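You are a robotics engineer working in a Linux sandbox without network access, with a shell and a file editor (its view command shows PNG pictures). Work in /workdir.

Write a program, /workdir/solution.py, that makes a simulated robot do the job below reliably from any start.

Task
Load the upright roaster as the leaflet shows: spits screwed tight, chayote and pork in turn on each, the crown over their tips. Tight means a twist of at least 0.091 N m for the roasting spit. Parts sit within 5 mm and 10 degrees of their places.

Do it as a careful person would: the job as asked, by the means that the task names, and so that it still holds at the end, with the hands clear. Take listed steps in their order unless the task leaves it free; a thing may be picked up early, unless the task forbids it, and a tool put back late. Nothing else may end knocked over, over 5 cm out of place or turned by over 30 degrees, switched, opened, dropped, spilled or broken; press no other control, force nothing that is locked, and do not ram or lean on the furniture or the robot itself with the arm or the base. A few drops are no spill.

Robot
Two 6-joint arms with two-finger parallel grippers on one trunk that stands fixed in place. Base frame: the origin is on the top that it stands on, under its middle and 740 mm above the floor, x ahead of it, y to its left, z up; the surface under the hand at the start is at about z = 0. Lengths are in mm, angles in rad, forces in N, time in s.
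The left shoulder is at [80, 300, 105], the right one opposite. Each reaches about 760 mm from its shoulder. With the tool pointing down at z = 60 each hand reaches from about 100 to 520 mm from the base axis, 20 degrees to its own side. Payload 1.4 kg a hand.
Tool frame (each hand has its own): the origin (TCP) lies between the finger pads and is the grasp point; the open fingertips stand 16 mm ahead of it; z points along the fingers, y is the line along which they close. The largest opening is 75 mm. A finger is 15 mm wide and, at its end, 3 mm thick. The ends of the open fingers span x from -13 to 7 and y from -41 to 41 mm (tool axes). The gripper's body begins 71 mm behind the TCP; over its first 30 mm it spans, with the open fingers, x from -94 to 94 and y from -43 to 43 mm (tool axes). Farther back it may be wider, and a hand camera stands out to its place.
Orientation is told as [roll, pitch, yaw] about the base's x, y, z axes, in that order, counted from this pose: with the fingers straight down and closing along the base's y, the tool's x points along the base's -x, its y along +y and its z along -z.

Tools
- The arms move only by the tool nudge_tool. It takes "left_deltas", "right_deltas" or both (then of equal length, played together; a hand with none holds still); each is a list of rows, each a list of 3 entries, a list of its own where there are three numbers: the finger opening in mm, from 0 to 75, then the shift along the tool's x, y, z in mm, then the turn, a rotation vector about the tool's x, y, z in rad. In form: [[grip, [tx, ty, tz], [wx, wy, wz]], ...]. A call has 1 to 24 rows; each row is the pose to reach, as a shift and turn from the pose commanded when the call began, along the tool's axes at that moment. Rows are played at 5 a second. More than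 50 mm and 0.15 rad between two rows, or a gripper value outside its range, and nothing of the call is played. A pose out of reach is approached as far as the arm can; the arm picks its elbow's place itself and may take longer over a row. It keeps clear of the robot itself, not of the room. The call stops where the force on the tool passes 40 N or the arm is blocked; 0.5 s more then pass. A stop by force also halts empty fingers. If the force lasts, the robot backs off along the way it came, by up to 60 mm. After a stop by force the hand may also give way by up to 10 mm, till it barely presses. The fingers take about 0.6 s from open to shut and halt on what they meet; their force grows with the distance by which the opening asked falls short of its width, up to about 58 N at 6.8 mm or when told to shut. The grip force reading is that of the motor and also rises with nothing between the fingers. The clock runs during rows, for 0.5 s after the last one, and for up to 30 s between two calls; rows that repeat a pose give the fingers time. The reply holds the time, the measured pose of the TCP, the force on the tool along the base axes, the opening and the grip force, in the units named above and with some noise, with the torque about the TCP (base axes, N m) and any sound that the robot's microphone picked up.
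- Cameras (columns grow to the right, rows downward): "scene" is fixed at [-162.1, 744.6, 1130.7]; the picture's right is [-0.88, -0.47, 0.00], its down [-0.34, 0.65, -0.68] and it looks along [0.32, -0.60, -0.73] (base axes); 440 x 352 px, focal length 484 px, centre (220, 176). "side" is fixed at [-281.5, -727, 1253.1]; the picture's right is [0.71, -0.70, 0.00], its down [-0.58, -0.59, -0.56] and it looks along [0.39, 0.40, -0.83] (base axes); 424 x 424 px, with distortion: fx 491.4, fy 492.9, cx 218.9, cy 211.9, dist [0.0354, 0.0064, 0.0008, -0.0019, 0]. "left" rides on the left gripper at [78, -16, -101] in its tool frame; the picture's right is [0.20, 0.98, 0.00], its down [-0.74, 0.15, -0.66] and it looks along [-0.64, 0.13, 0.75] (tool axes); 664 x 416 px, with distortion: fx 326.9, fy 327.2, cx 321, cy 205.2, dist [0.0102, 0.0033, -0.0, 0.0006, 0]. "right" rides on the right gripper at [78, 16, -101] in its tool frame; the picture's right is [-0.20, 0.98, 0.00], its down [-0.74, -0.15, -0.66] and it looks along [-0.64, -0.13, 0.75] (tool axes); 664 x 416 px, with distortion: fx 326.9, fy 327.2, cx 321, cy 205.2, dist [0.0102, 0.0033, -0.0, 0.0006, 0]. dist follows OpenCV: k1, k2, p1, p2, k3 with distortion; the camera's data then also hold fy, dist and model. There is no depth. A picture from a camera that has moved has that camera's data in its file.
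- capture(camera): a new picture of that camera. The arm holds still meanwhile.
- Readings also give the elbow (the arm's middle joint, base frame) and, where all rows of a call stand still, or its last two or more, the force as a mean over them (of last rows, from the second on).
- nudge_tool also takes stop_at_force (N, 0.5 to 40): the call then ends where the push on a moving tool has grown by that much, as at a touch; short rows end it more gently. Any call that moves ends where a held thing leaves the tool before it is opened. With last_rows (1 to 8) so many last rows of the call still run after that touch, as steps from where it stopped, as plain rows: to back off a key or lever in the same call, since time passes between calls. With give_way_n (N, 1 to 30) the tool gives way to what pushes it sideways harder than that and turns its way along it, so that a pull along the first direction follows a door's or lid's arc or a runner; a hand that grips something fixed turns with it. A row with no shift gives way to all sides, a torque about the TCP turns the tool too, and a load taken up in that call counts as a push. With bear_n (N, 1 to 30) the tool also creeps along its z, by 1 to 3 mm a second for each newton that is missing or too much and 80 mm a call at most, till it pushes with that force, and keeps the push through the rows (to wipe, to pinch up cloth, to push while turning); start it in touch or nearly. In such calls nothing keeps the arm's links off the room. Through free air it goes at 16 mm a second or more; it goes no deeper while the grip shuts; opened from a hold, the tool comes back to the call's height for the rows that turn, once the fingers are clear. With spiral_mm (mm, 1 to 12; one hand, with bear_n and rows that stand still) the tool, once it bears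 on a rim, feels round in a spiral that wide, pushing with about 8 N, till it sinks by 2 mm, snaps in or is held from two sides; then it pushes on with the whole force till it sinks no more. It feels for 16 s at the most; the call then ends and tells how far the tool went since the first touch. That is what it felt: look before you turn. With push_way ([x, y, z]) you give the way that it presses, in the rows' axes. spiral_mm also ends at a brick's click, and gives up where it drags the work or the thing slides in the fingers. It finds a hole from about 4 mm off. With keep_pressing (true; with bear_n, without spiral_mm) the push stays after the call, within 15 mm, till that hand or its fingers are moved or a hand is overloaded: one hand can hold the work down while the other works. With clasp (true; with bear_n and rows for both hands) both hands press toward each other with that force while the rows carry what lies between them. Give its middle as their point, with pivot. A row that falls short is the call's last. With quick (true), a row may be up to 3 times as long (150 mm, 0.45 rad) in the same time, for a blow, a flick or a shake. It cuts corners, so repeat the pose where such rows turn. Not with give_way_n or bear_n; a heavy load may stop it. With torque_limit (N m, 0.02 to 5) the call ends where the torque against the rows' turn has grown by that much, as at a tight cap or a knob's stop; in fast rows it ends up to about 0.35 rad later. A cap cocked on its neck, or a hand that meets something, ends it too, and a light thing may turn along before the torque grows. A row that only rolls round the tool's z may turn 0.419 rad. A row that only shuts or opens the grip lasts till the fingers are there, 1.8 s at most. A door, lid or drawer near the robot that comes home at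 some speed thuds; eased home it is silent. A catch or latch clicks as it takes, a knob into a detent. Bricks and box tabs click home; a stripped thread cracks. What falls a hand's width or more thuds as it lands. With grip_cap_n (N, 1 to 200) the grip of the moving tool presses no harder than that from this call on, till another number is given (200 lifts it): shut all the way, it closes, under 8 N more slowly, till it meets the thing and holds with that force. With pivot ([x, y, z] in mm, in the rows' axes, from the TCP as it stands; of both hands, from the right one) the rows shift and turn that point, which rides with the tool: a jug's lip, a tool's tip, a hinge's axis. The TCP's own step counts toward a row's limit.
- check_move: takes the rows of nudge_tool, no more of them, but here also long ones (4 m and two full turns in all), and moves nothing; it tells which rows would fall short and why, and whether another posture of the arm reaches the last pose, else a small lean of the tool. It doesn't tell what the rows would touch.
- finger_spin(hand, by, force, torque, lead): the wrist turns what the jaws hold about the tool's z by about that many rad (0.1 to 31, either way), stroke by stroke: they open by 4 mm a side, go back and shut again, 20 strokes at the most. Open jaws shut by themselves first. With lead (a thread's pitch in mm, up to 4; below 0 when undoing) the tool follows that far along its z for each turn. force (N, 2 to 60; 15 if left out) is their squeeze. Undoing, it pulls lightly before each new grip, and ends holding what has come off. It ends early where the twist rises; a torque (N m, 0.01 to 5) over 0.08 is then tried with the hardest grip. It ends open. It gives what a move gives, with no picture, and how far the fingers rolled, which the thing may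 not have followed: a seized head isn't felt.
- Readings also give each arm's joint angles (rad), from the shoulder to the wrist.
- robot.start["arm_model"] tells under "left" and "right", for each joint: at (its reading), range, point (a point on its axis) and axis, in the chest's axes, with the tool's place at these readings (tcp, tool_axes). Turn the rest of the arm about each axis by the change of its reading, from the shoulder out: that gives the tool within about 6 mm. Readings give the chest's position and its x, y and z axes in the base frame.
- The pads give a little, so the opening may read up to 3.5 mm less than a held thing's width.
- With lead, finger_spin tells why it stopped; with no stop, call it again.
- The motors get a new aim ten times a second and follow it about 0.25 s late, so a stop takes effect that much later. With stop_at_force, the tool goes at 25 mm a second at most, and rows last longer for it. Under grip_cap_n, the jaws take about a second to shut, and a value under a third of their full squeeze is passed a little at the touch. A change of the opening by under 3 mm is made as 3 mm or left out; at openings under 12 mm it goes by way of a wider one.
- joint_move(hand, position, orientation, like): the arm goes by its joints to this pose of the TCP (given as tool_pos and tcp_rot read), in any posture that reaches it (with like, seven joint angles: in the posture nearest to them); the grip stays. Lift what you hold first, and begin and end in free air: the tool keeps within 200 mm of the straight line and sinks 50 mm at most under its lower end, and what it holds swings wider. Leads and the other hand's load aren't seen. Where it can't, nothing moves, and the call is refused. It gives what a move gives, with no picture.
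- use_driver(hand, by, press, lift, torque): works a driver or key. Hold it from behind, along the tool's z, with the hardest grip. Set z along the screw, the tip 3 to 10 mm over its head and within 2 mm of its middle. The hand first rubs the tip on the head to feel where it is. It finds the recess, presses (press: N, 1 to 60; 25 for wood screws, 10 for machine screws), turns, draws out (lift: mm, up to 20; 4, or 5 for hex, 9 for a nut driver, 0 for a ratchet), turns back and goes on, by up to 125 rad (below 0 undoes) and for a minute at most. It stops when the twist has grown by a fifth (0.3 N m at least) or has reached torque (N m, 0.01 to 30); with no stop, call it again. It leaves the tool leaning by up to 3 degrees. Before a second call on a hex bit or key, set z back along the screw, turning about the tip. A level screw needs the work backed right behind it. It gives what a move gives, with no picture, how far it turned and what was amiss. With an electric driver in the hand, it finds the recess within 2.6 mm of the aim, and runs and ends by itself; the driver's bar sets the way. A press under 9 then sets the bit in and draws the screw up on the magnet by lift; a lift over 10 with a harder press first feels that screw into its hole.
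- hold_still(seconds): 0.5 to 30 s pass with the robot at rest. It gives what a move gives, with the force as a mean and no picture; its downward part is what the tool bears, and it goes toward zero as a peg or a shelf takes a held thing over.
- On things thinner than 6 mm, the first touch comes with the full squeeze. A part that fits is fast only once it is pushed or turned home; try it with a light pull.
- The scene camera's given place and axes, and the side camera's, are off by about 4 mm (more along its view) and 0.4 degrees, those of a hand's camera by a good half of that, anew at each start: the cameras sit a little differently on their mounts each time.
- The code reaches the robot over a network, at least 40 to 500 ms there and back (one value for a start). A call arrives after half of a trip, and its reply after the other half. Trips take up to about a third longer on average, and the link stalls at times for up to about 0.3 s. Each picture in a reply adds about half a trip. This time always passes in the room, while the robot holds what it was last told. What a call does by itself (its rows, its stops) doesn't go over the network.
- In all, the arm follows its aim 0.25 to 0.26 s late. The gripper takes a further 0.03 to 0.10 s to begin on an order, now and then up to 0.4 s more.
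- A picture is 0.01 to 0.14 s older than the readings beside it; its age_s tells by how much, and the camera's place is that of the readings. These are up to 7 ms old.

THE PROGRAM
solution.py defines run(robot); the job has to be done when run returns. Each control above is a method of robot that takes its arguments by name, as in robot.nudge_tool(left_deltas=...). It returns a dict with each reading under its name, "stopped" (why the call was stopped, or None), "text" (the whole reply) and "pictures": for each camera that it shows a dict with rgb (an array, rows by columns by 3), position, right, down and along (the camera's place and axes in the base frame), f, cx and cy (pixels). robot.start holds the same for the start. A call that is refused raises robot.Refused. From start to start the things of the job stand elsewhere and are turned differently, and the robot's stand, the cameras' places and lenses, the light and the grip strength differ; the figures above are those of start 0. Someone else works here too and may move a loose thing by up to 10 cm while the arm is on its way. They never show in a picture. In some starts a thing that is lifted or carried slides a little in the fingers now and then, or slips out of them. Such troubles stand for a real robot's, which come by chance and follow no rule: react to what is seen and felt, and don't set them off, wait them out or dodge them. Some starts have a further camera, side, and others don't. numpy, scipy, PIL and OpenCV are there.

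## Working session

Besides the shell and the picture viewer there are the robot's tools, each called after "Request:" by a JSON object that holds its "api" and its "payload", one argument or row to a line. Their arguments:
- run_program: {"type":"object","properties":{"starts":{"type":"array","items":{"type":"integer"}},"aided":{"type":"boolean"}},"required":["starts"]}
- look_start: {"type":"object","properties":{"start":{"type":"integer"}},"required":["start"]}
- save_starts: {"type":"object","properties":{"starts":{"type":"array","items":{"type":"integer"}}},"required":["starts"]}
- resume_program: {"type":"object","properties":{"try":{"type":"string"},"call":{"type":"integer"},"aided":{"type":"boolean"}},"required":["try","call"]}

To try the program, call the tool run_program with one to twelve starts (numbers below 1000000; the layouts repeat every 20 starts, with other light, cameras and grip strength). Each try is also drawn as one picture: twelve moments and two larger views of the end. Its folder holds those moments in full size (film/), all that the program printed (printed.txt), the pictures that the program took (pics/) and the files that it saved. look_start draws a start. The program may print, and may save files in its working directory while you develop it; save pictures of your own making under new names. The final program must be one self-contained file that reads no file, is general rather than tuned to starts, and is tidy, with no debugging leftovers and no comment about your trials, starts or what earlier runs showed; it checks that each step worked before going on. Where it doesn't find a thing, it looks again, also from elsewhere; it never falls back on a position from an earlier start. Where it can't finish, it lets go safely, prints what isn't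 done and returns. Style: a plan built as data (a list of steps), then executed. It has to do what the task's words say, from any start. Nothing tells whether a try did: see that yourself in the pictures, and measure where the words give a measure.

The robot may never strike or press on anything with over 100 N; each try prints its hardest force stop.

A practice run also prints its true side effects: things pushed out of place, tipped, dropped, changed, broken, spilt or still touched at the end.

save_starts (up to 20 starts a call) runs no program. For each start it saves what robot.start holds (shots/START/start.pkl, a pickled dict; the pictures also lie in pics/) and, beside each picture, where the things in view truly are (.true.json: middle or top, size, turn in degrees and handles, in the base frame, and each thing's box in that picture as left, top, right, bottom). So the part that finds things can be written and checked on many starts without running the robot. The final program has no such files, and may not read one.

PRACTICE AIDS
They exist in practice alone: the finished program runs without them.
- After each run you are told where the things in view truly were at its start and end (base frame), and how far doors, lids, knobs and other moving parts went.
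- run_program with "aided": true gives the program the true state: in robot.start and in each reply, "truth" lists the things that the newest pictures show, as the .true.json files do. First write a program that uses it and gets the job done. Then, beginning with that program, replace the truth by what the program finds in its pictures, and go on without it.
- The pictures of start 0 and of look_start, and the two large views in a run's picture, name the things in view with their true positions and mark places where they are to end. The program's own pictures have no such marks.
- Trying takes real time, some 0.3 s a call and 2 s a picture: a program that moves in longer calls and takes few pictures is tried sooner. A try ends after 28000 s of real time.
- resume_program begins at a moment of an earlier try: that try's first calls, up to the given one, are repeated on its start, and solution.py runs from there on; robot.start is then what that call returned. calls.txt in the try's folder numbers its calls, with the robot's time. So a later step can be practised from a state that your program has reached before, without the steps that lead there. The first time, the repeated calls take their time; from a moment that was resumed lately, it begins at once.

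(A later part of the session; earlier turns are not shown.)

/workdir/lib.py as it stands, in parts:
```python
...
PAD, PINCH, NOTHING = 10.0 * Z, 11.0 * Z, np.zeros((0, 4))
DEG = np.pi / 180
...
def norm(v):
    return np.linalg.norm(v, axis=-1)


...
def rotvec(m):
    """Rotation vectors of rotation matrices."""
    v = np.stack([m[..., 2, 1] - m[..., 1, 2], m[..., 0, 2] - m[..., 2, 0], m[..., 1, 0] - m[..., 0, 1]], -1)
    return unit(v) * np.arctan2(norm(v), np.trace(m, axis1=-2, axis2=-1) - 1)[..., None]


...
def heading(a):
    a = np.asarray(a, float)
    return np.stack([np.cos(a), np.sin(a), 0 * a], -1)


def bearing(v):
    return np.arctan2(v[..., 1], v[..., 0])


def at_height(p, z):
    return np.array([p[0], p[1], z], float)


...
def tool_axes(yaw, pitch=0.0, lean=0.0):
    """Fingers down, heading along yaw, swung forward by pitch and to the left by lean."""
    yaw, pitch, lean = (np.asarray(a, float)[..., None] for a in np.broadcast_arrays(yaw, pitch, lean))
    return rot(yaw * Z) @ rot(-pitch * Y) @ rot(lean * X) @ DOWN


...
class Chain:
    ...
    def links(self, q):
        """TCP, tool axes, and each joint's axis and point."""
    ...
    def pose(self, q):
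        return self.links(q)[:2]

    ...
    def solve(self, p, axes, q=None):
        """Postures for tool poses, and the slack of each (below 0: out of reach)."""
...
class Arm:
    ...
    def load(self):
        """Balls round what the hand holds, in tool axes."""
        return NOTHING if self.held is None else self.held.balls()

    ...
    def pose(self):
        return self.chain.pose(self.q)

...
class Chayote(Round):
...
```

```bash
cd /workdir; echo '{"stock":1}' > cfg.json; cat > sumr.sh <<'E'
#!/bin/bash
for d in /workdir/runs/$1*; do echo "== ${d##*/}"; cut -c1-${W:-130} $d/printed.txt | sed 's/ on its stud//; s/ round on spit / /; s/put a //'; done
E
chmod +x sumr.sh
```

```text
(no output)
```

Request:
{"api": "run_program", "payload": {
  "starts": [60,61,62,63,64,65,66,67],
  "aided": true
}}

```text
start 60: the program ran to its end; ended at 1942 s after 1002 calls; force stops 0; side effects: none; picture: runs/046_start60/film.png
truly, at the start (base frame, mm): roaster foot middle [337.0, -151.0, 11.0], turned -86.0 degrees; chayote round middle [229.0, 289.0, 16.0], turned 97.0 degrees; pork round middle [230.0, -384.0, 19.0], turned -176.0 degrees; chayote round middle [292.0, 259.0, 19.0], turned -178.0 degrees; pork round middle [348.0, -377.0, 19.0], turned -114.0 degrees; chayote round middle [185.0, 215.0, 15.0], turned 36.0 degrees; pork round middle [296.0, -528.0, 19.0], turned 178.0 degrees; chayote round middle [289.0, 1.0, 19.0], turned -79.0 degrees; pork round middle [324.0, -440.0, 19.0], turned -90.0 degrees; chayote round middle [214.0, -7.0, 16.0], turned -135.0 degrees; pork round middle [174.0, -543.0, 9.0], turned 22.0 degrees; chayote round middle [150.0, 80.0, 9.0], turned 163.0 degrees; pork round middle [355.0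, -530.0, 19.0], turned 178.0 degrees; roaster crown middle [474.0, -480.0, 25.0], turned -126.0 degrees; roasting spit middle [357.0, 283.0, 14.0], turned -21.0 degrees; roasting spit middle [495.0, 244.0, 19.0], turned 88.0 degrees
truly, at the end (base frame, mm): roaster foot middle [337.0, -152.0, 11.0], turned -86.0 degrees; chayote round middle [307.0, -108.0, 73.0], turned -51.0 degrees; pork round middle [230.0, -384.0, 19.0], turned -176.0 degrees; chayote round middle [309.0, -110.0, 90.0], turned -158.0 degrees; pork round middle [348.0, -377.0, 19.0], turned -114.0 degrees; chayote round middle [388.0, -149.0, 73.0], turned 8.0 degrees; pork round middle [309.0, -110.0, 56.0], turned -148.0 degrees; chayote round middle [314.0, -199.0, 39.0], turned -106.0 degrees; pork round middle [315.0, -198.0, 56.0], turned 19.0 degrees; chayote round middle [388.0, -149.0, 39.0], turned 165.0 degrees; pork round middle [174.0, -543.0, 9.0], turned 22.0 degrees; chayote round middle [308.0, -109.0, 39.0], turned 124.0 degrees; pork round middle [389.0, -150.0, 56.0], turned -133.0 degrees; roaster crown middle [474.0, -480.0, 25.0], turned -126.0 degrees; roasting spit middle [389.0, -148.0, 64.0], turned 107.0 degrees; roasting spit middle [308.0, -109.0, 64.0], turned -86.0 degrees
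set spit 1 on its stud: the left hand doesn't reach there
set spit 2 on its stud: the spit is not where it was
set spit 3 on its stud: the spit can't be raised from where it lies
set spit 3 on its stud: the left hand doesn't reach there
put a chayote round on spit 2 (layer 3): the chayote round isn't in its place
put a chayote round on spit 2 (layer 3): the chayote round isn't in its place
put a chayote round on spit 2 (layer 3): no chayote round is to be seen
put a chayote round on spit 2 (layer 3): no chayote round is to be seen
put a chayote round on spit 2 (layer 3): no hand can fetch a chayote round
put a chayote round on spit 2 (layer 3): no hand can fetch a chayote round
FAILED at 14 put a chayote round on spit 2 (layer 3)
end t=1942 cpu=159 mem=359

start 61: the program ran to its end; ended at 1724 s after 807 calls; force stops 0; side effects: none; picture: runs/046_start61/film.png
truly, at the start (base frame, mm): roaster foot middle [349.0, 18.0, 11.0], turned -90.0 degrees; chayote round middle [244.0, 179.0, 19.0], turned -91.0 degrees; pork round middle [156.0, -415.0, 9.0], turned 172.0 degrees; chayote round middle [324.0, 380.0, 19.0], turned -90.0 degrees; pork round middle [424.0, -383.0, 19.0], turned -67.0 degrees; chayote round middle [176.0, 211.0, 9.0], turned -95.0 degrees; pork round middle [229.0, -174.0, 19.0], turned -92.0 degrees; chayote round middle [160.0, 401.0, 9.0], turned 60.0 degrees; pork round middle [329.0, -309.0, 19.0], turned 8.0 degrees; chayote round middle [275.0, 297.0, 19.0], turned -115.0 degrees; pork round middle [217.0, -361.0, 19.0], turned -7.0 degrees; chayote round middle [170.0, 300.0, 9.0], turned -70.0 degrees; pork round middle [324.0, -370.0, 19.0], turned -90.0 degrees; roaster crown middle [455.0, -240.0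, 25.0], turned -96.0 degrees; roasting spit middle [457.0, 370.0, 20.0], turned 71.0 degrees; roasting spit middle [387.0, 405.0, 20.0], turned 49.0 degrees
truly, at the end (base frame, mm): roaster foot middle [353.0, 18.0, 11.0], turned -91.0 degrees; chayote round middle [329.0, 63.0, 39.0], turned -107.0 degrees; pork round middle [156.0, -415.0, 9.0], turned 172.0 degrees; chayote round middle [404.0, 17.0, 39.0], turned 123.0 degrees; pork round middle [328.0, 63.0, 56.0], turned 53.0 degrees; chayote round middle [404.0, 17.0, 73.0], turned -81.0 degrees; pork round middle [404.0, 17.0, 56.0], turned -63.0 degrees; chayote round middle [328.0, 63.0, 73.0], turned 26.0 degrees; pork round middle [329.0, -309.0, 19.0], turned 8.0 degrees; chayote round middle [325.0, -26.0, 39.0], turned 108.0 degrees; pork round middle [217.0, -361.0, 19.0], turned -7.0 degrees; chayote round middle [170.0, 300.0, 9.0], turned -70.0 degrees; pork round middle [324.0, -27.0, 56.0], turned -51.0 degrees; roaster crown middle [455.0, -240.0, 25.0], turned -96.0 degrees; roasting spit middle [326.0, -27.0, 64.0], turned -34.0 degrees; roasting spit middle [405.0, 17.0, 64.0], turned -172.0 degrees
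set spit 2 on its stud: the spit is not where it was
set spit 3 on its stud: the spit is not where it was
set spit 3 on its stud: the spit is not where it was
put a chayote round on spit 3 (layer 3): the left hand was stopped: out of reach
put a chayote round on spit 3 (layer 3): the left hand was stopped: out of reach
put a chayote round on spit 3 (layer 3): the left hand was stopped: out of reach
put a chayote round on spit 3 (layer 3): the left hand was stopped: out of reach
put a chayote round on spit 3 (layer 3): no hand can fetch a chayote round
put a chayote round on spit 3 (layer 3): no hand can fetch a chayote round
FAILED at 15 put a chayote round on spit 3 (layer 3)
end t=1724 cpu=115 mem=254

start 62: the program ran to its end; ended at 1574 s after 713 calls; force stops 0; side effects: none; picture: runs/046_start62/film.png
truly, at the start (base frame, mm): roaster foot middle [387.0, 46.0, 11.0], turned -176.0 degrees; chayote round middle [238.0, 475.0, 19.0], turned -25.0 degrees; pork round middle [199.0, -327.0, 19.0], turned 166.0 degrees; chayote round middle [253.0, 351.0, 19.0], turned 149.0 degrees; pork round middle [324.0, -160.0, 19.0], turned -90.0 degrees; chayote round middle [165.0, 412.0, 9.0], turned 106.0 degrees; pork round middle [158.0, -207.0, 9.0], turned -154.0 degrees; chayote round middle [258.0, 273.0, 19.0], turned 103.0 degrees; pork round middle [393.0, -180.0, 19.0], turned -105.0 degrees; chayote round middle [180.0, 194.0, 9.0], turned 2.0 degrees; pork round middle [291.0, -361.0, 19.0], turned -172.0 degrees; chayote round middle [188.0, 258.0, 15.0], turned 63.0 degrees; pork round middle [355.0, -312.0, 19.0], turned 37.0 degrees; roaster crown middle [509.0, -249.0, 25.0], turned -135.0 degrees; roasting spit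 middle [340.0, 481.0, 15.0], turned 128.0 degrees; roasting spit middle [371.0, 336.0, 20.0], turned 81.0 degrees
truly, at the end (base frame, mm): roaster foot middle [387.0, 46.0, 11.0], turned -176.0 degrees; chayote round middle [238.0, 475.0, 19.0], turned -25.0 degrees; pork round middle [199.0, -327.0, 19.0], turned 166.0 degrees; chayote round middle [253.0, 351.0, 19.0], turned 149.0 degrees; pork round middle [324.0, -160.0, 19.0], turned -90.0 degrees; chayote round middle [165.0, 412.0, 9.0], turned 106.0 degrees; pork round middle [158.0, -207.0, 9.0], turned -154.0 degrees; chayote round middle [258.0, 273.0, 19.0], turned 103.0 degrees; pork round middle [393.0, -180.0, 19.0], turned -105.0 degrees; chayote round middle [180.0, 194.0, 9.0], turned 2.0 degrees; pork round middle [291.0, -361.0, 19.0], turned -172.0 degrees; chayote round middle [188.0, 258.0, 15.0], turned 63.0 degrees; pork round middle [355.0, -312.0, 19.0], turned 37.0 degrees; roaster crown middle [509.0, -249.0, 25.0], turned -135.0 degrees; roasting spit middle [430.0, 75.0, 64.0], turned -113.0 degrees; roasting spit middle [322.0, 294.0, 66.0], turned -122.0 degrees
find the roaster and its parts: the foot's studs don't show
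find the roaster and its parts: the foot's studs don't show
set spit 2 on its stud: the spit is not where it was
set spit 3 on its stud: no spit is to be seen
set spit 3 on its stud: no spit is to be seen
set spit 3 on its stud: no spit is to be seen
set spit 3 on its stud: no spit is to be seen
set spit 3 on its stud: no spit is to be seen
set spit 3 on its stud: no spit is to be seen
FAILED at 5 set spit 3 on its stud
end t=1573 cpu=175 mem=289

start 63: the program ran to its end; ended at 1668 s after 745 calls; force stops 0; side effects: none; picture: runs/046_start63/film.png
truly, at the start (base frame, mm): roaster foot middle [335.0, -100.0, 11.0], turned -91.0 degrees; chayote round middle [281.0, 340.0, 15.0], turned 161.0 degrees; pork round middle [236.0, -377.0, 19.0], turned 75.0 degrees; chayote round middle [174.0, 118.0, 9.0], turned 90.0 degrees; pork round middle [324.0, -310.0, 19.0], turned -90.0 degrees; chayote round middle [239.0, 171.0, 19.0], turned -77.0 degrees; pork round middle [248.0, -499.0, 19.0], turned 140.0 degrees; chayote round middle [260.0, 96.0, 19.0], turned 17.0 degrees; pork round middle [324.0, -390.0, 19.0], turned -90.0 degrees; chayote round middle [156.0, 202.0, 9.0], turned -59.0 degrees; pork round middle [172.0, -520.0, 9.0], turned 13.0 degrees; chayote round middle [322.0, 184.0, 19.0], turned 8.0 degrees; pork round middle [388.0, -469.0, 19.0], turned 28.0 degrees; roaster crown middle [438.0, -346.0, 25.0], turned -59.0 degrees; roasting spit middle [446.0, 181.0, 20.0], turned 83.0 degrees; roasting spit middle [357.0, 309.0, 20.0], turned 93.0 degrees
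truly, at the end (base frame, mm): roaster foot middle [336.0, -100.0, 11.0], turned -91.0 degrees; chayote round middle [281.0, 340.0, 15.0], turned 161.0 degrees; pork round middle [236.0, -377.0, 19.0], turned 75.0 degrees; chayote round middle [174.0, 118.0, 9.0], turned 90.0 degrees; pork round middle [324.0, -310.0, 19.0], turned -90.0 degrees; chayote round middle [239.0, 171.0, 19.0], turned -77.0 degrees; pork round middle [248.0, -499.0, 19.0], turned 140.0 degrees; chayote round middle [260.0, 96.0, 19.0], turned 17.0 degrees; pork round middle [324.0, -390.0, 19.0], turned -90.0 degrees; chayote round middle [156.0, 202.0, 9.0], turned -59.0 degrees; pork round middle [172.0, -520.0, 9.0], turned 13.0 degrees; chayote round middle [322.0, 184.0, 19.0], turned 8.0 degrees; pork round middle [388.0, -469.0, 19.0], turned 28.0 degrees; roaster crown middle [438.0, -346.0, 25.0], turned -59.0 degrees; roasting spit middle [388.0, -101.0, 64.0], turned -19.0 degrees; roasting spit middle [13.0, -84.0, 10.0], turned 161.0 degrees
set spit 1 on its stud: the left hand doesn't reach there
set spit 2 on its stud: the left hand lost its hold
set spit 3 on its stud: the left hand was stopped: out of reach
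set spit 3 on its stud: the spit is not where it was
set spit 3 on its stud: the spit is not where it was
set spit 3 on its stud: no spit is to be seen
set spit 3 on its stud: no spit is to be seen
set spit 3 on its stud: no spit is to be seen
FAILED at 5 set spit 3 on its stud
end t=1667 cpu=172 mem=287

start 64: the program ran to its end; ended at 1610 s after 741 calls; force stops 0; side effects: none; picture: runs/046_start64/film.png
truly, at the start (base frame, mm): roaster foot middle [344.0, 55.0, 11.0], turned -90.0 degrees; chayote round middle [244.0, 430.0, 19.0], turned -90.0 degrees; pork round middle [262.0, -122.0, 19.0], turned -23.0 degrees; chayote round middle [307.0, 433.0, 19.0], turned 28.0 degrees; pork round middle [324.0, -160.0, 19.0], turned -90.0 degrees; chayote round middle [167.0, 191.0, 9.0], turned -58.0 degrees; pork round middle [189.0, -156.0, 15.0], turned -58.0 degrees; chayote round middle [148.0, 299.0, 9.0], turned -25.0 degrees; pork round middle [324.0, -240.0, 19.0], turned -90.0 degrees; chayote round middle [176.0, 460.0, 9.0], turned -155.0 degrees; pork round middle [184.0, -256.0, 14.0], turned -8.0 degrees; chayote round middle [256.0, 235.0, 19.0], turned -130.0 degrees; pork round middle [390.0, -333.0, 19.0], turned -123.0 degrees; roaster crown middle [422.0, -167.0, 25.0], turned -96.0 degrees; roasting spit middle [533.0, 296.0, 17.0], turned -1.0 degrees; roasting spit middle [400.0, 367.0, 20.0], turned 2.0 degrees
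truly, at the end (base frame, mm): 
set spit 3 on its stud: the spit is not where it was
put a pork round on spit 1 (layer 2): the left hand was stopped: out of reach
put a chayote round on spit 2 (layer 3): the left hand lost its hold
put a chayote round on spit 2 (layer 3): no hand can fetch a chayote round
put a chayote round on spit 2 (layer 3): no hand can fetch a chayote round
put a chayote round on spit 2 (layer 3): no hand can fetch a chayote round
put a chayote round on spit 2 (layer 3): no hand can fetch a chayote round
put a chayote round on spit 2 (layer 3): no hand can fetch a chayote round
FAILED at 14 put a chayote round on spit 2 (layer 3)
end t=1610 cpu=116 mem=306

start 65: the program ran to its end; ended at 711 s after 351 calls; force stops 0; side effects: none; picture: runs/046_start65/film.png
truly, at the start (base frame, mm): roaster foot middle [344.0, -45.0, 11.0], turned -90.0 degrees; chayote round middle [306.0, 239.0, 19.0], turned -34.0 degrees; pork round middle [151.0, -244.0, 9.0], turned 165.0 degrees; chayote round middle [303.0, 359.0, 19.0], turned 160.0 degrees; pork round middle [324.0, -260.0, 19.0], turned -90.0 degrees; chayote round middle [206.0, 257.0, 19.0], turned 180.0 degrees; pork round middle [277.0, -200.0, 19.0], turned 110.0 degrees; chayote round middle [182.0, 340.0, 14.0], turned -111.0 degrees; pork round middle [324.0, -340.0, 19.0], turned -90.0 degrees; chayote round middle [172.0, 123.0, 9.0], turned -156.0 degrees; pork round middle [176.0, -388.0, 9.0], turned -41.0 degrees; chayote round middle [280.0, 92.0, 16.0], turned -65.0 degrees; pork round middle [324.0, -420.0, 19.0], turned -90.0 degrees; roaster crown middle [443.0, -387.0, 25.0], turned -18.0 degrees; roasting spit middle [540.0, 341.0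, 15.0], turned -17.0 degrees; roasting spit middle [395.0, 205.0, 20.0], turned 171.0 degrees
truly, at the end (base frame, mm): roaster foot middle [344.0, -45.0, 11.0], turned -90.0 degrees; chayote round middle [306.0, 239.0, 19.0], turned -34.0 degrees; pork round middle [151.0, -244.0, 9.0], turned 165.0 degrees; chayote round middle [303.0, 359.0, 19.0], turned 160.0 degrees; pork round middle [324.0, -260.0, 19.0], turned -90.0 degrees; chayote round middle [206.0, 257.0, 19.0], turned 180.0 degrees; pork round middle [277.0, -200.0, 19.0], turned 110.0 degrees; chayote round middle [182.0, 340.0, 14.0], turned -111.0 degrees; pork round middle [324.0, -340.0, 19.0], turned -90.0 degrees; chayote round middle [172.0, 123.0, 9.0], turned -156.0 degrees; pork round middle [176.0, -388.0, 9.0], turned -41.0 degrees; chayote round middle [280.0, 92.0, 16.0], turned -65.0 degrees; pork round middle [324.0, -420.0, 19.0], turned -90.0 degrees; roaster crown middle [443.0, -387.0, 25.0], turned -18.0 degrees; roasting spit middle [448.0, 273.0, 66.0], turned -73.0 degrees; roasting spit middle [428.0, 11.0, 24.0], turned -140.0 degrees
set spit 1 on its stud: the left hand lost its hold
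set spit 1 on its stud: the spit can't be raised from where it lies
set spit 1 on its stud: the spit is not where it was
set spit 1 on its stud: the spit is not where it was
set spit 1 on its stud: the spit can't be raised from where it lies
set spit 1 on its stud: the spit is not where it was
FAILED at 1 set spit 1 on its stud
end t=710 cpu=103 mem=300

start 66: the program ran to its end; ended at 1779 s after 938 calls; force stops 0; side effects: none; picture: runs/046_start66/film.png
truly, at the start (base frame, mm): roaster foot middle [338.0, -52.0, 11.0], turned -97.0 degrees; chayote round middle [200.0, 290.0, 19.0], turned -126.0 degrees; pork round middle [215.0, -201.0, 19.0], turned 14.0 degrees; chayote round middle [294.0, 342.0, 19.0], turned -75.0 degrees; pork round middle [429.0, -414.0, 19.0], turned -152.0 degrees; chayote round middle [167.0, 367.0, 9.0], turned -176.0 degrees; pork round middle [169.0, -469.0, 9.0], turned 144.0 degrees; chayote round middle [258.0, 129.0, 19.0], turned -2.0 degrees; pork round middle [324.0, -340.0, 19.0], turned -90.0 degrees; chayote round middle [230.0, 215.0, 19.0], turned 83.0 degrees; pork round middle [168.0, -369.0, 9.0], turned 74.0 degrees; chayote round middle [161.0, 153.0, 9.0], turned -42.0 degrees; pork round middle [324.0, -420.0, 19.0], turned -90.0 degrees; roaster crown middle [460.0, -287.0, 25.0], turned -92.0 degrees; roasting spit middle [376.0, 231.0, 20.0], turned 90.0 degrees; roasting spit middle [417.0, 298.0, 20.0], turned 92.0 degrees
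truly, at the end (base frame, mm): roaster foot middle [340.0, -55.0, 11.0], turned -94.0 degrees; chayote round middle [200.0, 290.0, 19.0], turned -126.0 degrees; pork round middle [215.0, -201.0, 19.0], turned 14.0 degrees; chayote round middle [294.0, 342.0, 19.0], turned -75.0 degrees; pork round middle [429.0, -414.0, 19.0], turned -152.0 degrees; chayote round middle [167.0, 367.0, 9.0], turned -176.0 degrees; chayote round middle [258.0, 129.0, 19.0], turned -2.0 degrees; pork round middle [324.0, -340.0, 19.0], turned -90.0 degrees; chayote round middle [230.0, 215.0, 19.0], turned 83.0 degrees; pork round middle [168.0, -369.0, 9.0], turned 74.0 degrees; chayote round middle [161.0, 153.0, 9.0], turned -42.0 degrees; pork round middle [324.0, -420.0, 19.0], turned -90.0 degrees; roaster crown middle [460.0, -287.0, 25.0], turned -92.0 degrees; roasting spit middle [354.0, 367.0, 66.0], turned -177.0 degrees; roasting spit middle [392.0, -59.0, 64.0], turned 138.0 degrees; roasting spit middle [317.0, -8.0, 64.0], turned -171.0 degrees
set spit 1 on its stud: the spit is not where it was
set spit 1 on its stud: the spit is not where it was
set spit 1 on its stud: the spit is not where it was
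set spit 2 on its stud: the spit is not where it was
set spit 2 on its stud: there is no free place for the spit
set spit 2 on its stud: there is no free place for the spit
set spit 2 on its stud: the spit is not where it was
set spit 3 on its stud: the spit is not where it was
set spit 3 on its stud: the spit is not where it was
set spit 3 on its stud: no spit is to be seen
set spit 3 on its stud: no spit is to be seen
set spit 3 on its stud: no spit is to be seen
set spit 3 on its stud: no spit is to be seen
FAILED at 5 set spit 3 on its stud
end t=1779 cpu=210 mem=298

start 67: the program ran to its end; ended at 1679 s after 841 calls; force stops 0; side effects: none; picture: runs/046_start67/film.png
truly, at the start (base frame, mm): roaster foot middle [361.0, -103.0, 11.0], turned 94.0 degrees; chayote round middle [298.0, 275.0, 19.0], turned 117.0 degrees; pork round middle [176.0, -309.0, 9.0], turned 135.0 degrees; chayote round middle [155.0, 183.0, 9.0], turned -135.0 degrees; pork round middle [394.0, -496.0, 19.0], turned -81.0 degrees; chayote round middle [165.0, 65.0, 9.0], turned -6.0 degrees; pork round middle [186.0, -401.0, 15.0], turned -144.0 degrees; chayote round middle [237.0, 99.0, 19.0], turned 84.0 degrees; pork round middle [324.0, -390.0, 19.0], turned -90.0 degrees; chayote round middle [225.0, 198.0, 19.0], turned -162.0 degrees; pork round middle [224.0, -488.0, 19.0], turned -2.0 degrees; chayote round middle [310.0, 107.0, 19.0], turned 167.0 degrees; pork round middle [331.0, -500.0, 19.0], turned 11.0 degrees; roaster crown middle [492.0, -394.0, 25.0], turned -10.0 degrees; roasting spit middle [519.0, 246.0, 17.0], turned 3.0 degrees; roasting spit middle [475.0, 142.0, 20.0], turned 169.0 degrees
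truly, at the end (base frame, mm): roaster foot middle [361.0, -104.0, 11.0], turned 94.0 degrees; chayote round middle [392.0, -146.0, 73.0], turned -13.0 degrees; pork round middle [176.0, -309.0, 9.0], turned 135.0 degrees; chayote round middle [390.0, -147.0, 39.0], turned 169.0 degrees; pork round middle [383.0, -57.0, 56.0], turned -15.0 degrees; chayote round middle [384.0, -58.0, 39.0], turned -73.0 degrees; pork round middle [310.0, -109.0, 90.0], turned -2.0 degrees; chayote round middle [309.0, -108.0, 39.0], turned 59.0 degrees; pork round middle [390.0, -147.0, 56.0], turned 35.0 degrees; chayote round middle [309.0, -108.0, 73.0], turned 173.0 degrees; pork round middle [383.0, -58.0, 90.0], turned -10.0 degrees; chayote round middle [383.0, -58.0, 73.0], turned 143.0 degrees; pork round middle [309.0, -108.0, 56.0], turned 123.0 degrees; roaster crown middle [492.0, -394.0, 25.0], turned -10.0 degrees; roasting spit middle [384.0, -57.0, 64.0], turned -127.0 degrees; roasting spit middle [391.0, -147.0, 64.0], turned -130.0 degrees
set spit 1 on its stud: the spit is not where it was
set spit 2 on its stud: the spit is not where it was
set spit 3 on its stud: the left hand doesn't reach there
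put a pork round on spit 2 (layer 2): the pork round is not where it was
put a pork round on spit 3 (layer 4): no hand can fetch a pork round
put a pork round on spit 3 (layer 4): no hand can fetch a pork round
put a pork round on spit 3 (layer 4): no hand can fetch a pork round
put a pork round on spit 3 (layer 4): no hand can fetch a pork round
put a pork round on spit 3 (layer 4): no hand can fetch a pork round
put a pork round on spit 3 (layer 4): no hand can fetch a pork round
FAILED at 18 put a pork round on spit 3 (layer 4)
end t=1678 cpu=120 mem=297
```

```bash
cd /workdir; python3 - <<'E'
import json,glob,numpy as np
R=[]
for d in sorted(glob.glob('shots/*')):
    T={}
    for f in glob.glob(d+'/**/*.true.json',recursive=True):
        j=json.load(open(f)); j=j if isinstance(j,list) else j.get('things',j)
        for t in j:
            c=t.get('centre') or t.get('middle')
            if 'round' in t['name'] : T[tuple(c)]=1
    r=sorted((round(float(np.hypot(c[0]-60,abs(c[1])-300))),int(c[0]),int(c[1])) for c in T)
    R.append((d[6:],[x for x in r if x[0]<130]))
print(R)
E
grep -m2 -B3 "out of reach" runs/046_start61/log.txt | cut -c1-260
cat > x_self.py <<'E'
from lib import *
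import pickle
def main(job,log,S):
    arm=job.arms[0]; rb=job.link.robot.r; out=[]
    p0,a0=arm.nominal.pose(arm.q)
    for r in (85,100,115):
        ring=Chayote(at_height(arm.chain.base+r*X,8.5))
        for pitch in range(-30,41,10):
            for yaw in range(-180,180,15):
                axes=tool_axes(yaw*DEG,pitch*DEG); p=ring.pos-axes@PAD
                q,s=arm.chain.solve(p,axes); e=norm(arm.chain.pose(q)[0]-p)
                if e>1 or not ((q>arm.chain.range[:,0])&(q<arm.chain.range[:,1])).all(): out.append((r,pitch,yaw,q,'ik')); continue
                w=arm.chain.links(q)[3][4]; o=heading(bearing(w-arm.chain.base))
                rows=[[54.0,((x-p0)@a0).tolist(),rotvec(a0.T@axes).tolist()] for x in (p+150*o+50*Z,p+30*Z,p)]
                try: t=rb.check_move(left_deltas=rows)['text']
                except Exception as e: t='EXC %s'%e
                out.append((r,pitch,yaw,q,t))
    pickle.dump((arm.nominal,out),open('self.pkl','wb'))
E
echo '{"script":"x_self"}' > cfg.json
```

```text
[('0', []), ('1', [(110, 170, 300)]), ('10', [(121, 175, 339)]), ('11', [(104, 161, -323), (109, 165, 272), (125, 164, -231)]), ('12', [(92, 152, 301)]), ('13', [(99, 148, 346), (109, 162, -262), (123, 147, 213)]), ('14', []), ('15', []), ('16', [(93, 153, 303), (122, 156, 376)]), ('17', [(97, 144, -252), (101, 151, 256), (129, 175, -359)]), ('18', [(118, 154, 228)]), ('19', [(114, 147, 227)]), ('2', []), ('3', []), ('4', [(88, 148, 299)]), ('5', [(107, 151, -244), (128, 182, 340)]), ('6', [(126, 167, 367), (128, 168, -369)]), ('7', [(116, 176, -309)]), ('8', []), ('9', [])]
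1601.6     < peek view741 cpu0.3
1601.6     > sight chayo@[170.5 300.2   8.5] tilt0 yaw-0 view741 [[5,5,0],[0,0,0]]
1601.6      fit fits/741_086_chayo chayo@[170.5 303.1   8.5] tilt0 yaw-0 moved [-0.1  2.8  0. ] turn [0. 0. 0.] share 0.66 vs truth [ 0.5  3.1 -0.5] tilt0 yaw-70
1608.6    #742 nudge l 24  p [181.5 292.4  60.7] F [0.5 0.4 0.7] Tz 0.05 gap 53.5 0.0  {'left hand out of reach, approached as far as the arm can': "row 24 (row 24: the arm would meet the robot's body; short by 19.0 mm and 0.07 rad)"}
1609.5    #743 joint l   p [182.5 292.3  61. ] F [ 0.  -0.1  0.9] Tz 0.00 gap 53.5 0.1  
1609.5   < take_hold TROUBLE the left hand was stopped: out of reach
```

Request:
{"api": "resume_program", "payload": {
  "try": "runs/045_start0",
  "call": 0
}}

```text
refused: call: 1 to 500 in that try
```

```bash
cd /workdir && ls && cat cfg.json && wc -l src/*.py && cat x_self.py && ls runs | tail -15
```

```text
__pycache__
build.py
cal.py
cal2.py
cal3.py
cfg.json
collect.py
dev.py
ds.py
e1.py
e2.py
e3.py
e4.py
e5.py
e6.py
e7.py
e8.py
ed.py
exp.py
fing.py
fits.py
harness.py
last.sh
lg.sh
lib.py
mont.py
pics
pinches.py
runs
shots
solution.py
src
start0
stub.py
sumr.sh
t1.py
t10.py
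t11.py
t12.py
t13.py
t14.py
t15.py
t16.py
t17.py
t18.py
t19.py
t2.py
t20.py
t21.py
t22.py
t23.py
t24.py
t25.py
t26.py
t27.py
t3.py
t30.py
t31.py
t32.py
t4.py
t40.py
t41.py
t42.py
t43.py
t5.py
t50.py
t51.py
t52.py
t53.py
t6.py
t7.py
t8.py
t9.py
tr.sh
up.py
v
x_fric.py
x_pinch.py
x_self.py
x_tq.py
{"script":"x_self"}
   121 src/a_base.py
   170 src/b_view.py
   326 src/c_arm.py
   153 src/d_foot.py
   338 src/d_parts.py
   151 src/d_stock.py
   132 src/e_room.py
    70 src/f_cal.py
   685 src/g_job.py
  2146 total
from lib import *
import pickle
def main(job,log,S):
    arm=job.arms[0]; rb=job.link.robot.r; out=[]
    p0,a0=arm.nominal.pose(arm.q)
    for r in (85,100,115):
        ring=Chayote(at_height(arm.chain.base+r*X,8.5))
        for pitch in range(-30,41,10):
            for yaw in range(-180,180,15):
                axes=tool_axes(yaw*DEG,pitch*DEG); p=ring.pos-axes@PAD
                q,s=arm.chain.solve(p,axes); e=norm(arm.chain.pose(q)[0]-p)
                if e>1 or not ((q>arm.chain.range[:,0])&(q<arm.chain.range[:,1])).all(): out.append((r,pitch,yaw,q,'ik')); continue
                w=arm.chain.links(q)[3][4]; o=heading(bearing(w-arm.chain.base))
                rows=[[54.0,((x-p0)@a0).tolist(),rotvec(a0.T@axes).tolist()] for x in (p+150*o+50*Z,p+30*Z,p)]
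                try: t=rb.check_move(left_deltas=rows)['text']
                except Exception as e: t='EXC %s'%e
                out.append((r,pitch,yaw,q,t))
    pickle.dump((arm.nominal,out),open('self.pkl','wb'))
042_start23
043_start23
044_start40
044_start41
044_start42
044_start44
045_start0
046_start60
046_start61
046_start62
046_start63
046_start64
046_start65
046_start66
046_start67
```

```bash
cd /workdir && cat src/a_base.py src/b_view.py
```

```text
"""Load the upright roaster: three spits, four layers of rounds, the crown."""
import contextlib
import copy
import itertools
from functools import cached_property, lru_cache

import cv2
import numpy as np
from scipy import ndimage
from scipy.spatial import ConvexHull

# ---------------------------------------------------------------- the parts (mm)
FOOT_R, RIM_Z, FLOOR_Z = 98.0, 22.0, 8.0
STUD_CIRCLE, STUD_R, STUD_H = 52.0, 3.0, 12.0
NUT_R, NUT_H, ROD_R, SPIT_L = 14.0, 22.0, 3.0, 112.0
ROUND_R, ROUND_H, HOLE_R = 20.0, 17.0, 5.0
CROWN_H, KNOB_R, KNOB_Z = 6.5, 12.0, 30.0
BOARD_Z, TABLE_HALF = 10.0, 555.0
MIDDLE = 3  # the crown's place, after those on the studs 0, 1 and 2
TWIST = 0.2  # N m, well over the 0.091 that counts as tight

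# ---------------------------------------------------------------- the robot
HANDS = ("left", "right")
JOINTS = [0, 1, 3, 4, 5, 6]
TIP_Z, OPEN, PINCH_OPENING = 16.0, 75.0, 20.0
DOWN = np.diag([-1.0, 1.0, -1.0])
X, Y, Z = np.eye(3)
PAD, PINCH, NOTHING = 10.0 * Z, 11.0 * Z, np.zeros((0, 4))
DEG = np.pi / 180
STROKE_PACE = 6.7  # degrees a row


class Trouble(Exception):
    """A step did not work this time."""


class NoWay(Trouble):
    """No clear way leads to a posture."""


class Missing(Trouble):
    """A thing is not where it was."""


class Slipped(Trouble):
    """The fingers have lost their hold."""


# ---------------------------------------------------------------- geometry
def norm(v):
    return np.linalg.norm(v, axis=-1)


def unit(v):
    v = np.asarray(v, float)
    return v / np.maximum(norm(v), 1e-12)[..., None]


def skew(v):
    m = np.zeros(v.shape + (3,))
    m[..., 2, 1], m[..., 0, 2], m[..., 1, 0] = v[..., 0], v[..., 1], v[..., 2]
    return m - np.swapaxes(m, -1, -2)


def rot(v):
    """Rotation matrices of rotation vectors."""
    v = np.asarray(v, float)
    a = norm(v)[..., None, None]
    k = skew(unit(v))
    return np.eye(3) + np.sin(a) * k + (1 - np.cos(a)) * (k @ k)


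def rotvec(m):
    """Rotation vectors of rotation matrices."""
    v = np.stack([m[..., 2, 1] - m[..., 1, 2], m[..., 0, 2] - m[..., 2, 0], m[..., 1, 0] - m[..., 0, 1]], -1)
    return unit(v) * np.arctan2(norm(v), np.trace(m, axis1=-2, axis2=-1) - 1)[..., None]


def turn_onto(a, b):
    """The least rotation that takes direction a to direction b."""
    c = np.cross(unit(a), unit(b))
    return rot(unit(c) * np.arctan2(norm(c), np.dot(unit(a), unit(b))))


def orthonormal(m):
    u, _, vt = np.linalg.svd(m)
    return u @ vt


def wrap(a, period=2 * np.pi):
    return (a + period / 2) % period - period / 2


def heading(a):
    a = np.asarray(a, float)
    return np.stack([np.cos(a), np.sin(a), 0 * a], -1)


def bearing(v):
    return np.arctan2(v[..., 1], v[..., 0])


def at_height(p, z):
    return np.array([p[0], p[1], z], float)


def apart(a, b):
    """Distance seen from above."""
    return norm(np.asarray(a)[..., :2] - np.asarray(b)[..., :2])


def circle(centre, radius, axis=Z, n=48):
    return centre + radius * heading(np.arange(n) * 2 * np.pi / n) @ turn_onto(Z, axis).T


def tool_axes(yaw, pitch=0.0, lean=0.0):
    """Fingers down, heading along yaw, swung forward by pitch and to the left by lean."""
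    yaw, pitch, lean = (np.asarray(a, float)[..., None] for a in np.broadcast_arrays(yaw, pitch, lean))
    return rot(yaw * Z) @ rot(-pitch * Y) @ rot(lean * X) @ DOWN


# ---------------------------------------------------------------- pictures
class View:
    """A picture with its lens and its camera's place; colours are balanced on the grey table."""

    def __init__(self, picture, gain=None):
        self.raw = np.asarray(picture["rgb"], np.uint8)
        self.pos = np.array(picture["position"], float)
        self.axes = orthonormal(np.array([picture[k] for k in ("right", "down", "along")], float).T)
        self.focal = np.array([picture["f"], picture.get("fy") or picture["f"]], float)
        self.centre = np.array([picture["cx"], picture["cy"]], float)
        dist = picture.get("dist")
        self.dist = np.zeros(5) if dist is None else np.array(dist, float)
        self.free = np.ones(self.raw.shape[:2], np.uint8)
        self.gain = neutral_gain(self.raw[::4, ::4].reshape(-1, 3)) if gain is None else gain

    def shed(self):
        """Drop the layers made from the picture; they are made again when needed."""
        for name, member in vars(View).items():
            if isinstance(member, cached_property):
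                vars(self).pop(name, None)

    @cached_property
    def rgb(self):
        return self.raw * np.float32(self.gain)

    @cached_property
    def grey(self):
        return self.rgb.mean(2)

    @cached_property
    def logs(self):
        return np.log(cv2.GaussianBlur(self.rgb, (0, 0), 0.8) + 8)

    @property
    def red(self):
        return self.logs[..., 0] - self.logs[..., 1]

    @property
    def blue(self):
        return self.logs[..., 2] - self.logs[..., 1]

    def tensor(self, layers, faint):
        """Edges as doubled-angle normals, of length 1 on a clear edge."""
        gx, gy = (cv2.Sobel(np.dstack(layers), -1, i, 1 - i, scale=1 / 8) for i in (1, 0))
        xx, yy, xy = (np.einsum("ijk,ijk->ij", a, b) for a, b in ((gx, gx), (gy, gy), (gx, gy)))
        level = cv2.dilate(xx + yy, cv2.getStructuringElement(cv2.MORPH_ELLIPSE, (5, 5))) + faint ** 2
        return np.dstack([xx - yy, 2 * xy]) * (self.free / level)[..., None]

    @cached_property
    def all_edges(self):
        return self.tensor([self.logs.mean(2), 1.5 * self.red, self.blue], 0.035)

    @cached_property
    def colour_edges(self):
        return self.tensor([0.2 * self.logs.mean(2), 1.5 * self.red, self.blue], 0.035)

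    def distort(self, n):
        k1, k2, p1, p2, k3 = self.dist
        x, y = n[..., 0], n[..., 1]
        r = np.minimum(x * x + y * y, 3.0)
        g = 1 + r * (k1 + r * (k2 + r * k3))
        return np.stack([x * g + 2 * p1 * x * y + p2 * (r + 2 * x * x),
                         y * g + 2 * p2 * x * y + p1 * (r + 2 * y * y)], -1)

    def pixel(self, local):
        """Pixels of points given in the camera's own axes."""
        n = np.clip(local[..., :2] / np.maximum(local[..., 2:], 1e-3), -9, 9)
        return self.distort(n) * self.focal + self.centre

    def project(self, points):
        return self.pixel((np.asarray(points, float) - self.pos) @ self.axes)

    def ray(self, uv):
        d = n = (np.asarray(uv, float) - self.centre) / self.focal
        for _ in range(4):
            n = n + d - self.distort(n)
        return unit(np.concatenate([n, np.ones(n.shape[:-1] + (1,))], -1)) @ self.axes.T

    def on_plane(self, uv, z):
        d = self.ray(uv)
        return self.pos + d * ((z - self.pos[2]) / np.minimum(d[..., 2:], -1e-3))

    def scale(self, point):
        """Pixels to the millimetre at a point."""
        return self.focal[0] / max((np.asarray(point) - self.pos) @ self.axes[:, 2], 1.0)

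    def sample(self, image, uv):
        flat = np.asarray(uv, np.float32).reshape(-1, 2)
        rows = np.pad(flat, ((0, 256 - len(flat) % 256), (0, 0))).reshape(-1, 256, 2)
        out = cv2.remap(image, rows, None, cv2.INTER_LINEAR, borderMode=cv2.BORDER_REPLICATE)
        return out.reshape((-1,) + image.shape[2:])[:len(flat)].reshape(np.shape(uv)[:-1] + image.shape[2:])

    def shows(self, uv, margin=2):
        """Which pixels lie in the picture and clear of the fingers."""
        size = np.array(self.free.shape[::-1])
        return np.all((uv >= margin) & (uv <= size - 1 - margin), -1) & (self.sample(self.free, uv) > 0)

    def without(self, balls):
        """This picture with what some balls hide struck from it."""
        view = copy.copy(self)
        view.free = self.free.copy()
        for *centre, radius in balls:
            rim = (circle(np.array(centre), radius, unit(centre - self.pos), 16) - self.pos) @ self.axes
            if rim[:, 2].min() > 10:
                cv2.fillConvexPoly(view.free, np.int32(np.round(self.pixel(rim))), 0)
        return view

    def edges(self, image, uv, normals, reach, least):
        """The strongest fall of an image along each normal: its pixel, and whether there is one."""
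        s = np.arange(-reach - 2, reach + 2.01, 0.5)
        side = normals[:, ::-1] * [1, -1]
        line = uv[:, None] + normals[:, None] * s[:, None]
        profile = sum(self.sample(image, line + k * side[:, None]) for k in (-1, 0, 1)) / 3
        fall = -2 * ndimage.gaussian_filter1d(profile, 1.5, axis=1, order=1)
        k = 4 + np.argmax(fall[:, 4:-4] * (1 - 0.4 * (s[4:-4] / reach) ** 2), 1)
        a, b, c = (fall[np.arange(len(k)), k + i] for i in (-1, 0, 1))
        shift = np.clip(0.5 * (a - c) / np.minimum(a - 2 * b + c, -1e-9), -1, 1)
        found = uv + normals * (s[k] + 0.5 * shift)[:, None]
        return found, (b > least) & (b >= np.maximum(a, c)) & self.shows(found) & self.shows(uv)


def neutral_gain(colours):
    """Gains that turn the commonest faint tint into grey."""
    colours = colours[(colours.max(1) < 245) & (colours.min(1) > 30)].astype(float)
    tint = np.log(colours / colours.mean(1, keepdims=True))
    warmth = tint[:, 0] - tint[:, 2]
    levels = np.arange(-0.25, 0.4, 0.02)
    near = np.abs(warmth - levels[:, None]) < 0.06
    return np.exp(-np.median(tint[near[np.argmax(near.sum(1))]], 0)) if near.any() else np.ones(3)


def outward(uv):
    """Unit normals of a closed convex outline."""
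    t = np.roll(uv, -1, 0) - np.roll(uv, 1, 0)
    n = unit(t[:, ::-1] * [1, -1])
    return n if np.sum(n * (uv - uv.mean(0))) > 0 else -n


def blobs(mask, least):
    """The connected patches of a mask, largest first."""
    count, labels, stats, _ = cv2.connectedComponentsWithStats(mask.astype(np.uint8))
    order = 1 + np.argsort(-stats[1:count, cv2.CC_STAT_AREA])
    return [labels == i for i in order if stats[i, cv2.CC_STAT_AREA] >= least]


def opened(mask, size=3):
    return cv2.morphologyEx(mask.astype(np.uint8), cv2.MORPH_OPEN, np.ones((size, size), np.uint8)) > 0


def centroid(mask):
    return np.argwhere(mask).mean(0)[::-1]


def outline(mask):
    contours, _ = cv2.findContours(mask.astype(np.uint8), cv2.RETR_EXTERNAL, cv2.CHAIN_APPROX_NONE)
    return max(contours, key=len)[:, 0].astype(float)


def robust_fit(residuals, x, steps, prior, mean=None, soft=0.7, rounds=6):
    """Gauss-Newton with Cauchy weights and a Gaussian prior; gives the fit, its residuals and information."""
    x, prior = np.array(x, float), 1 / np.asarray(prior, float) ** 2
    mean = np.zeros(len(x)) if mean is None else mean
    for _ in range(rounds):
        r = residuals(x)
        jac = np.stack([(residuals(x + d) - r) / s for d, s in zip(np.diag(steps), steps)], -1)
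        weighted = jac.T / (1 + (r / soft) ** 2)
        x -= np.linalg.solve(weighted @ jac + np.diag(prior), weighted @ r + prior * (x - mean))
    return x, residuals(x), weighted @ jac
```

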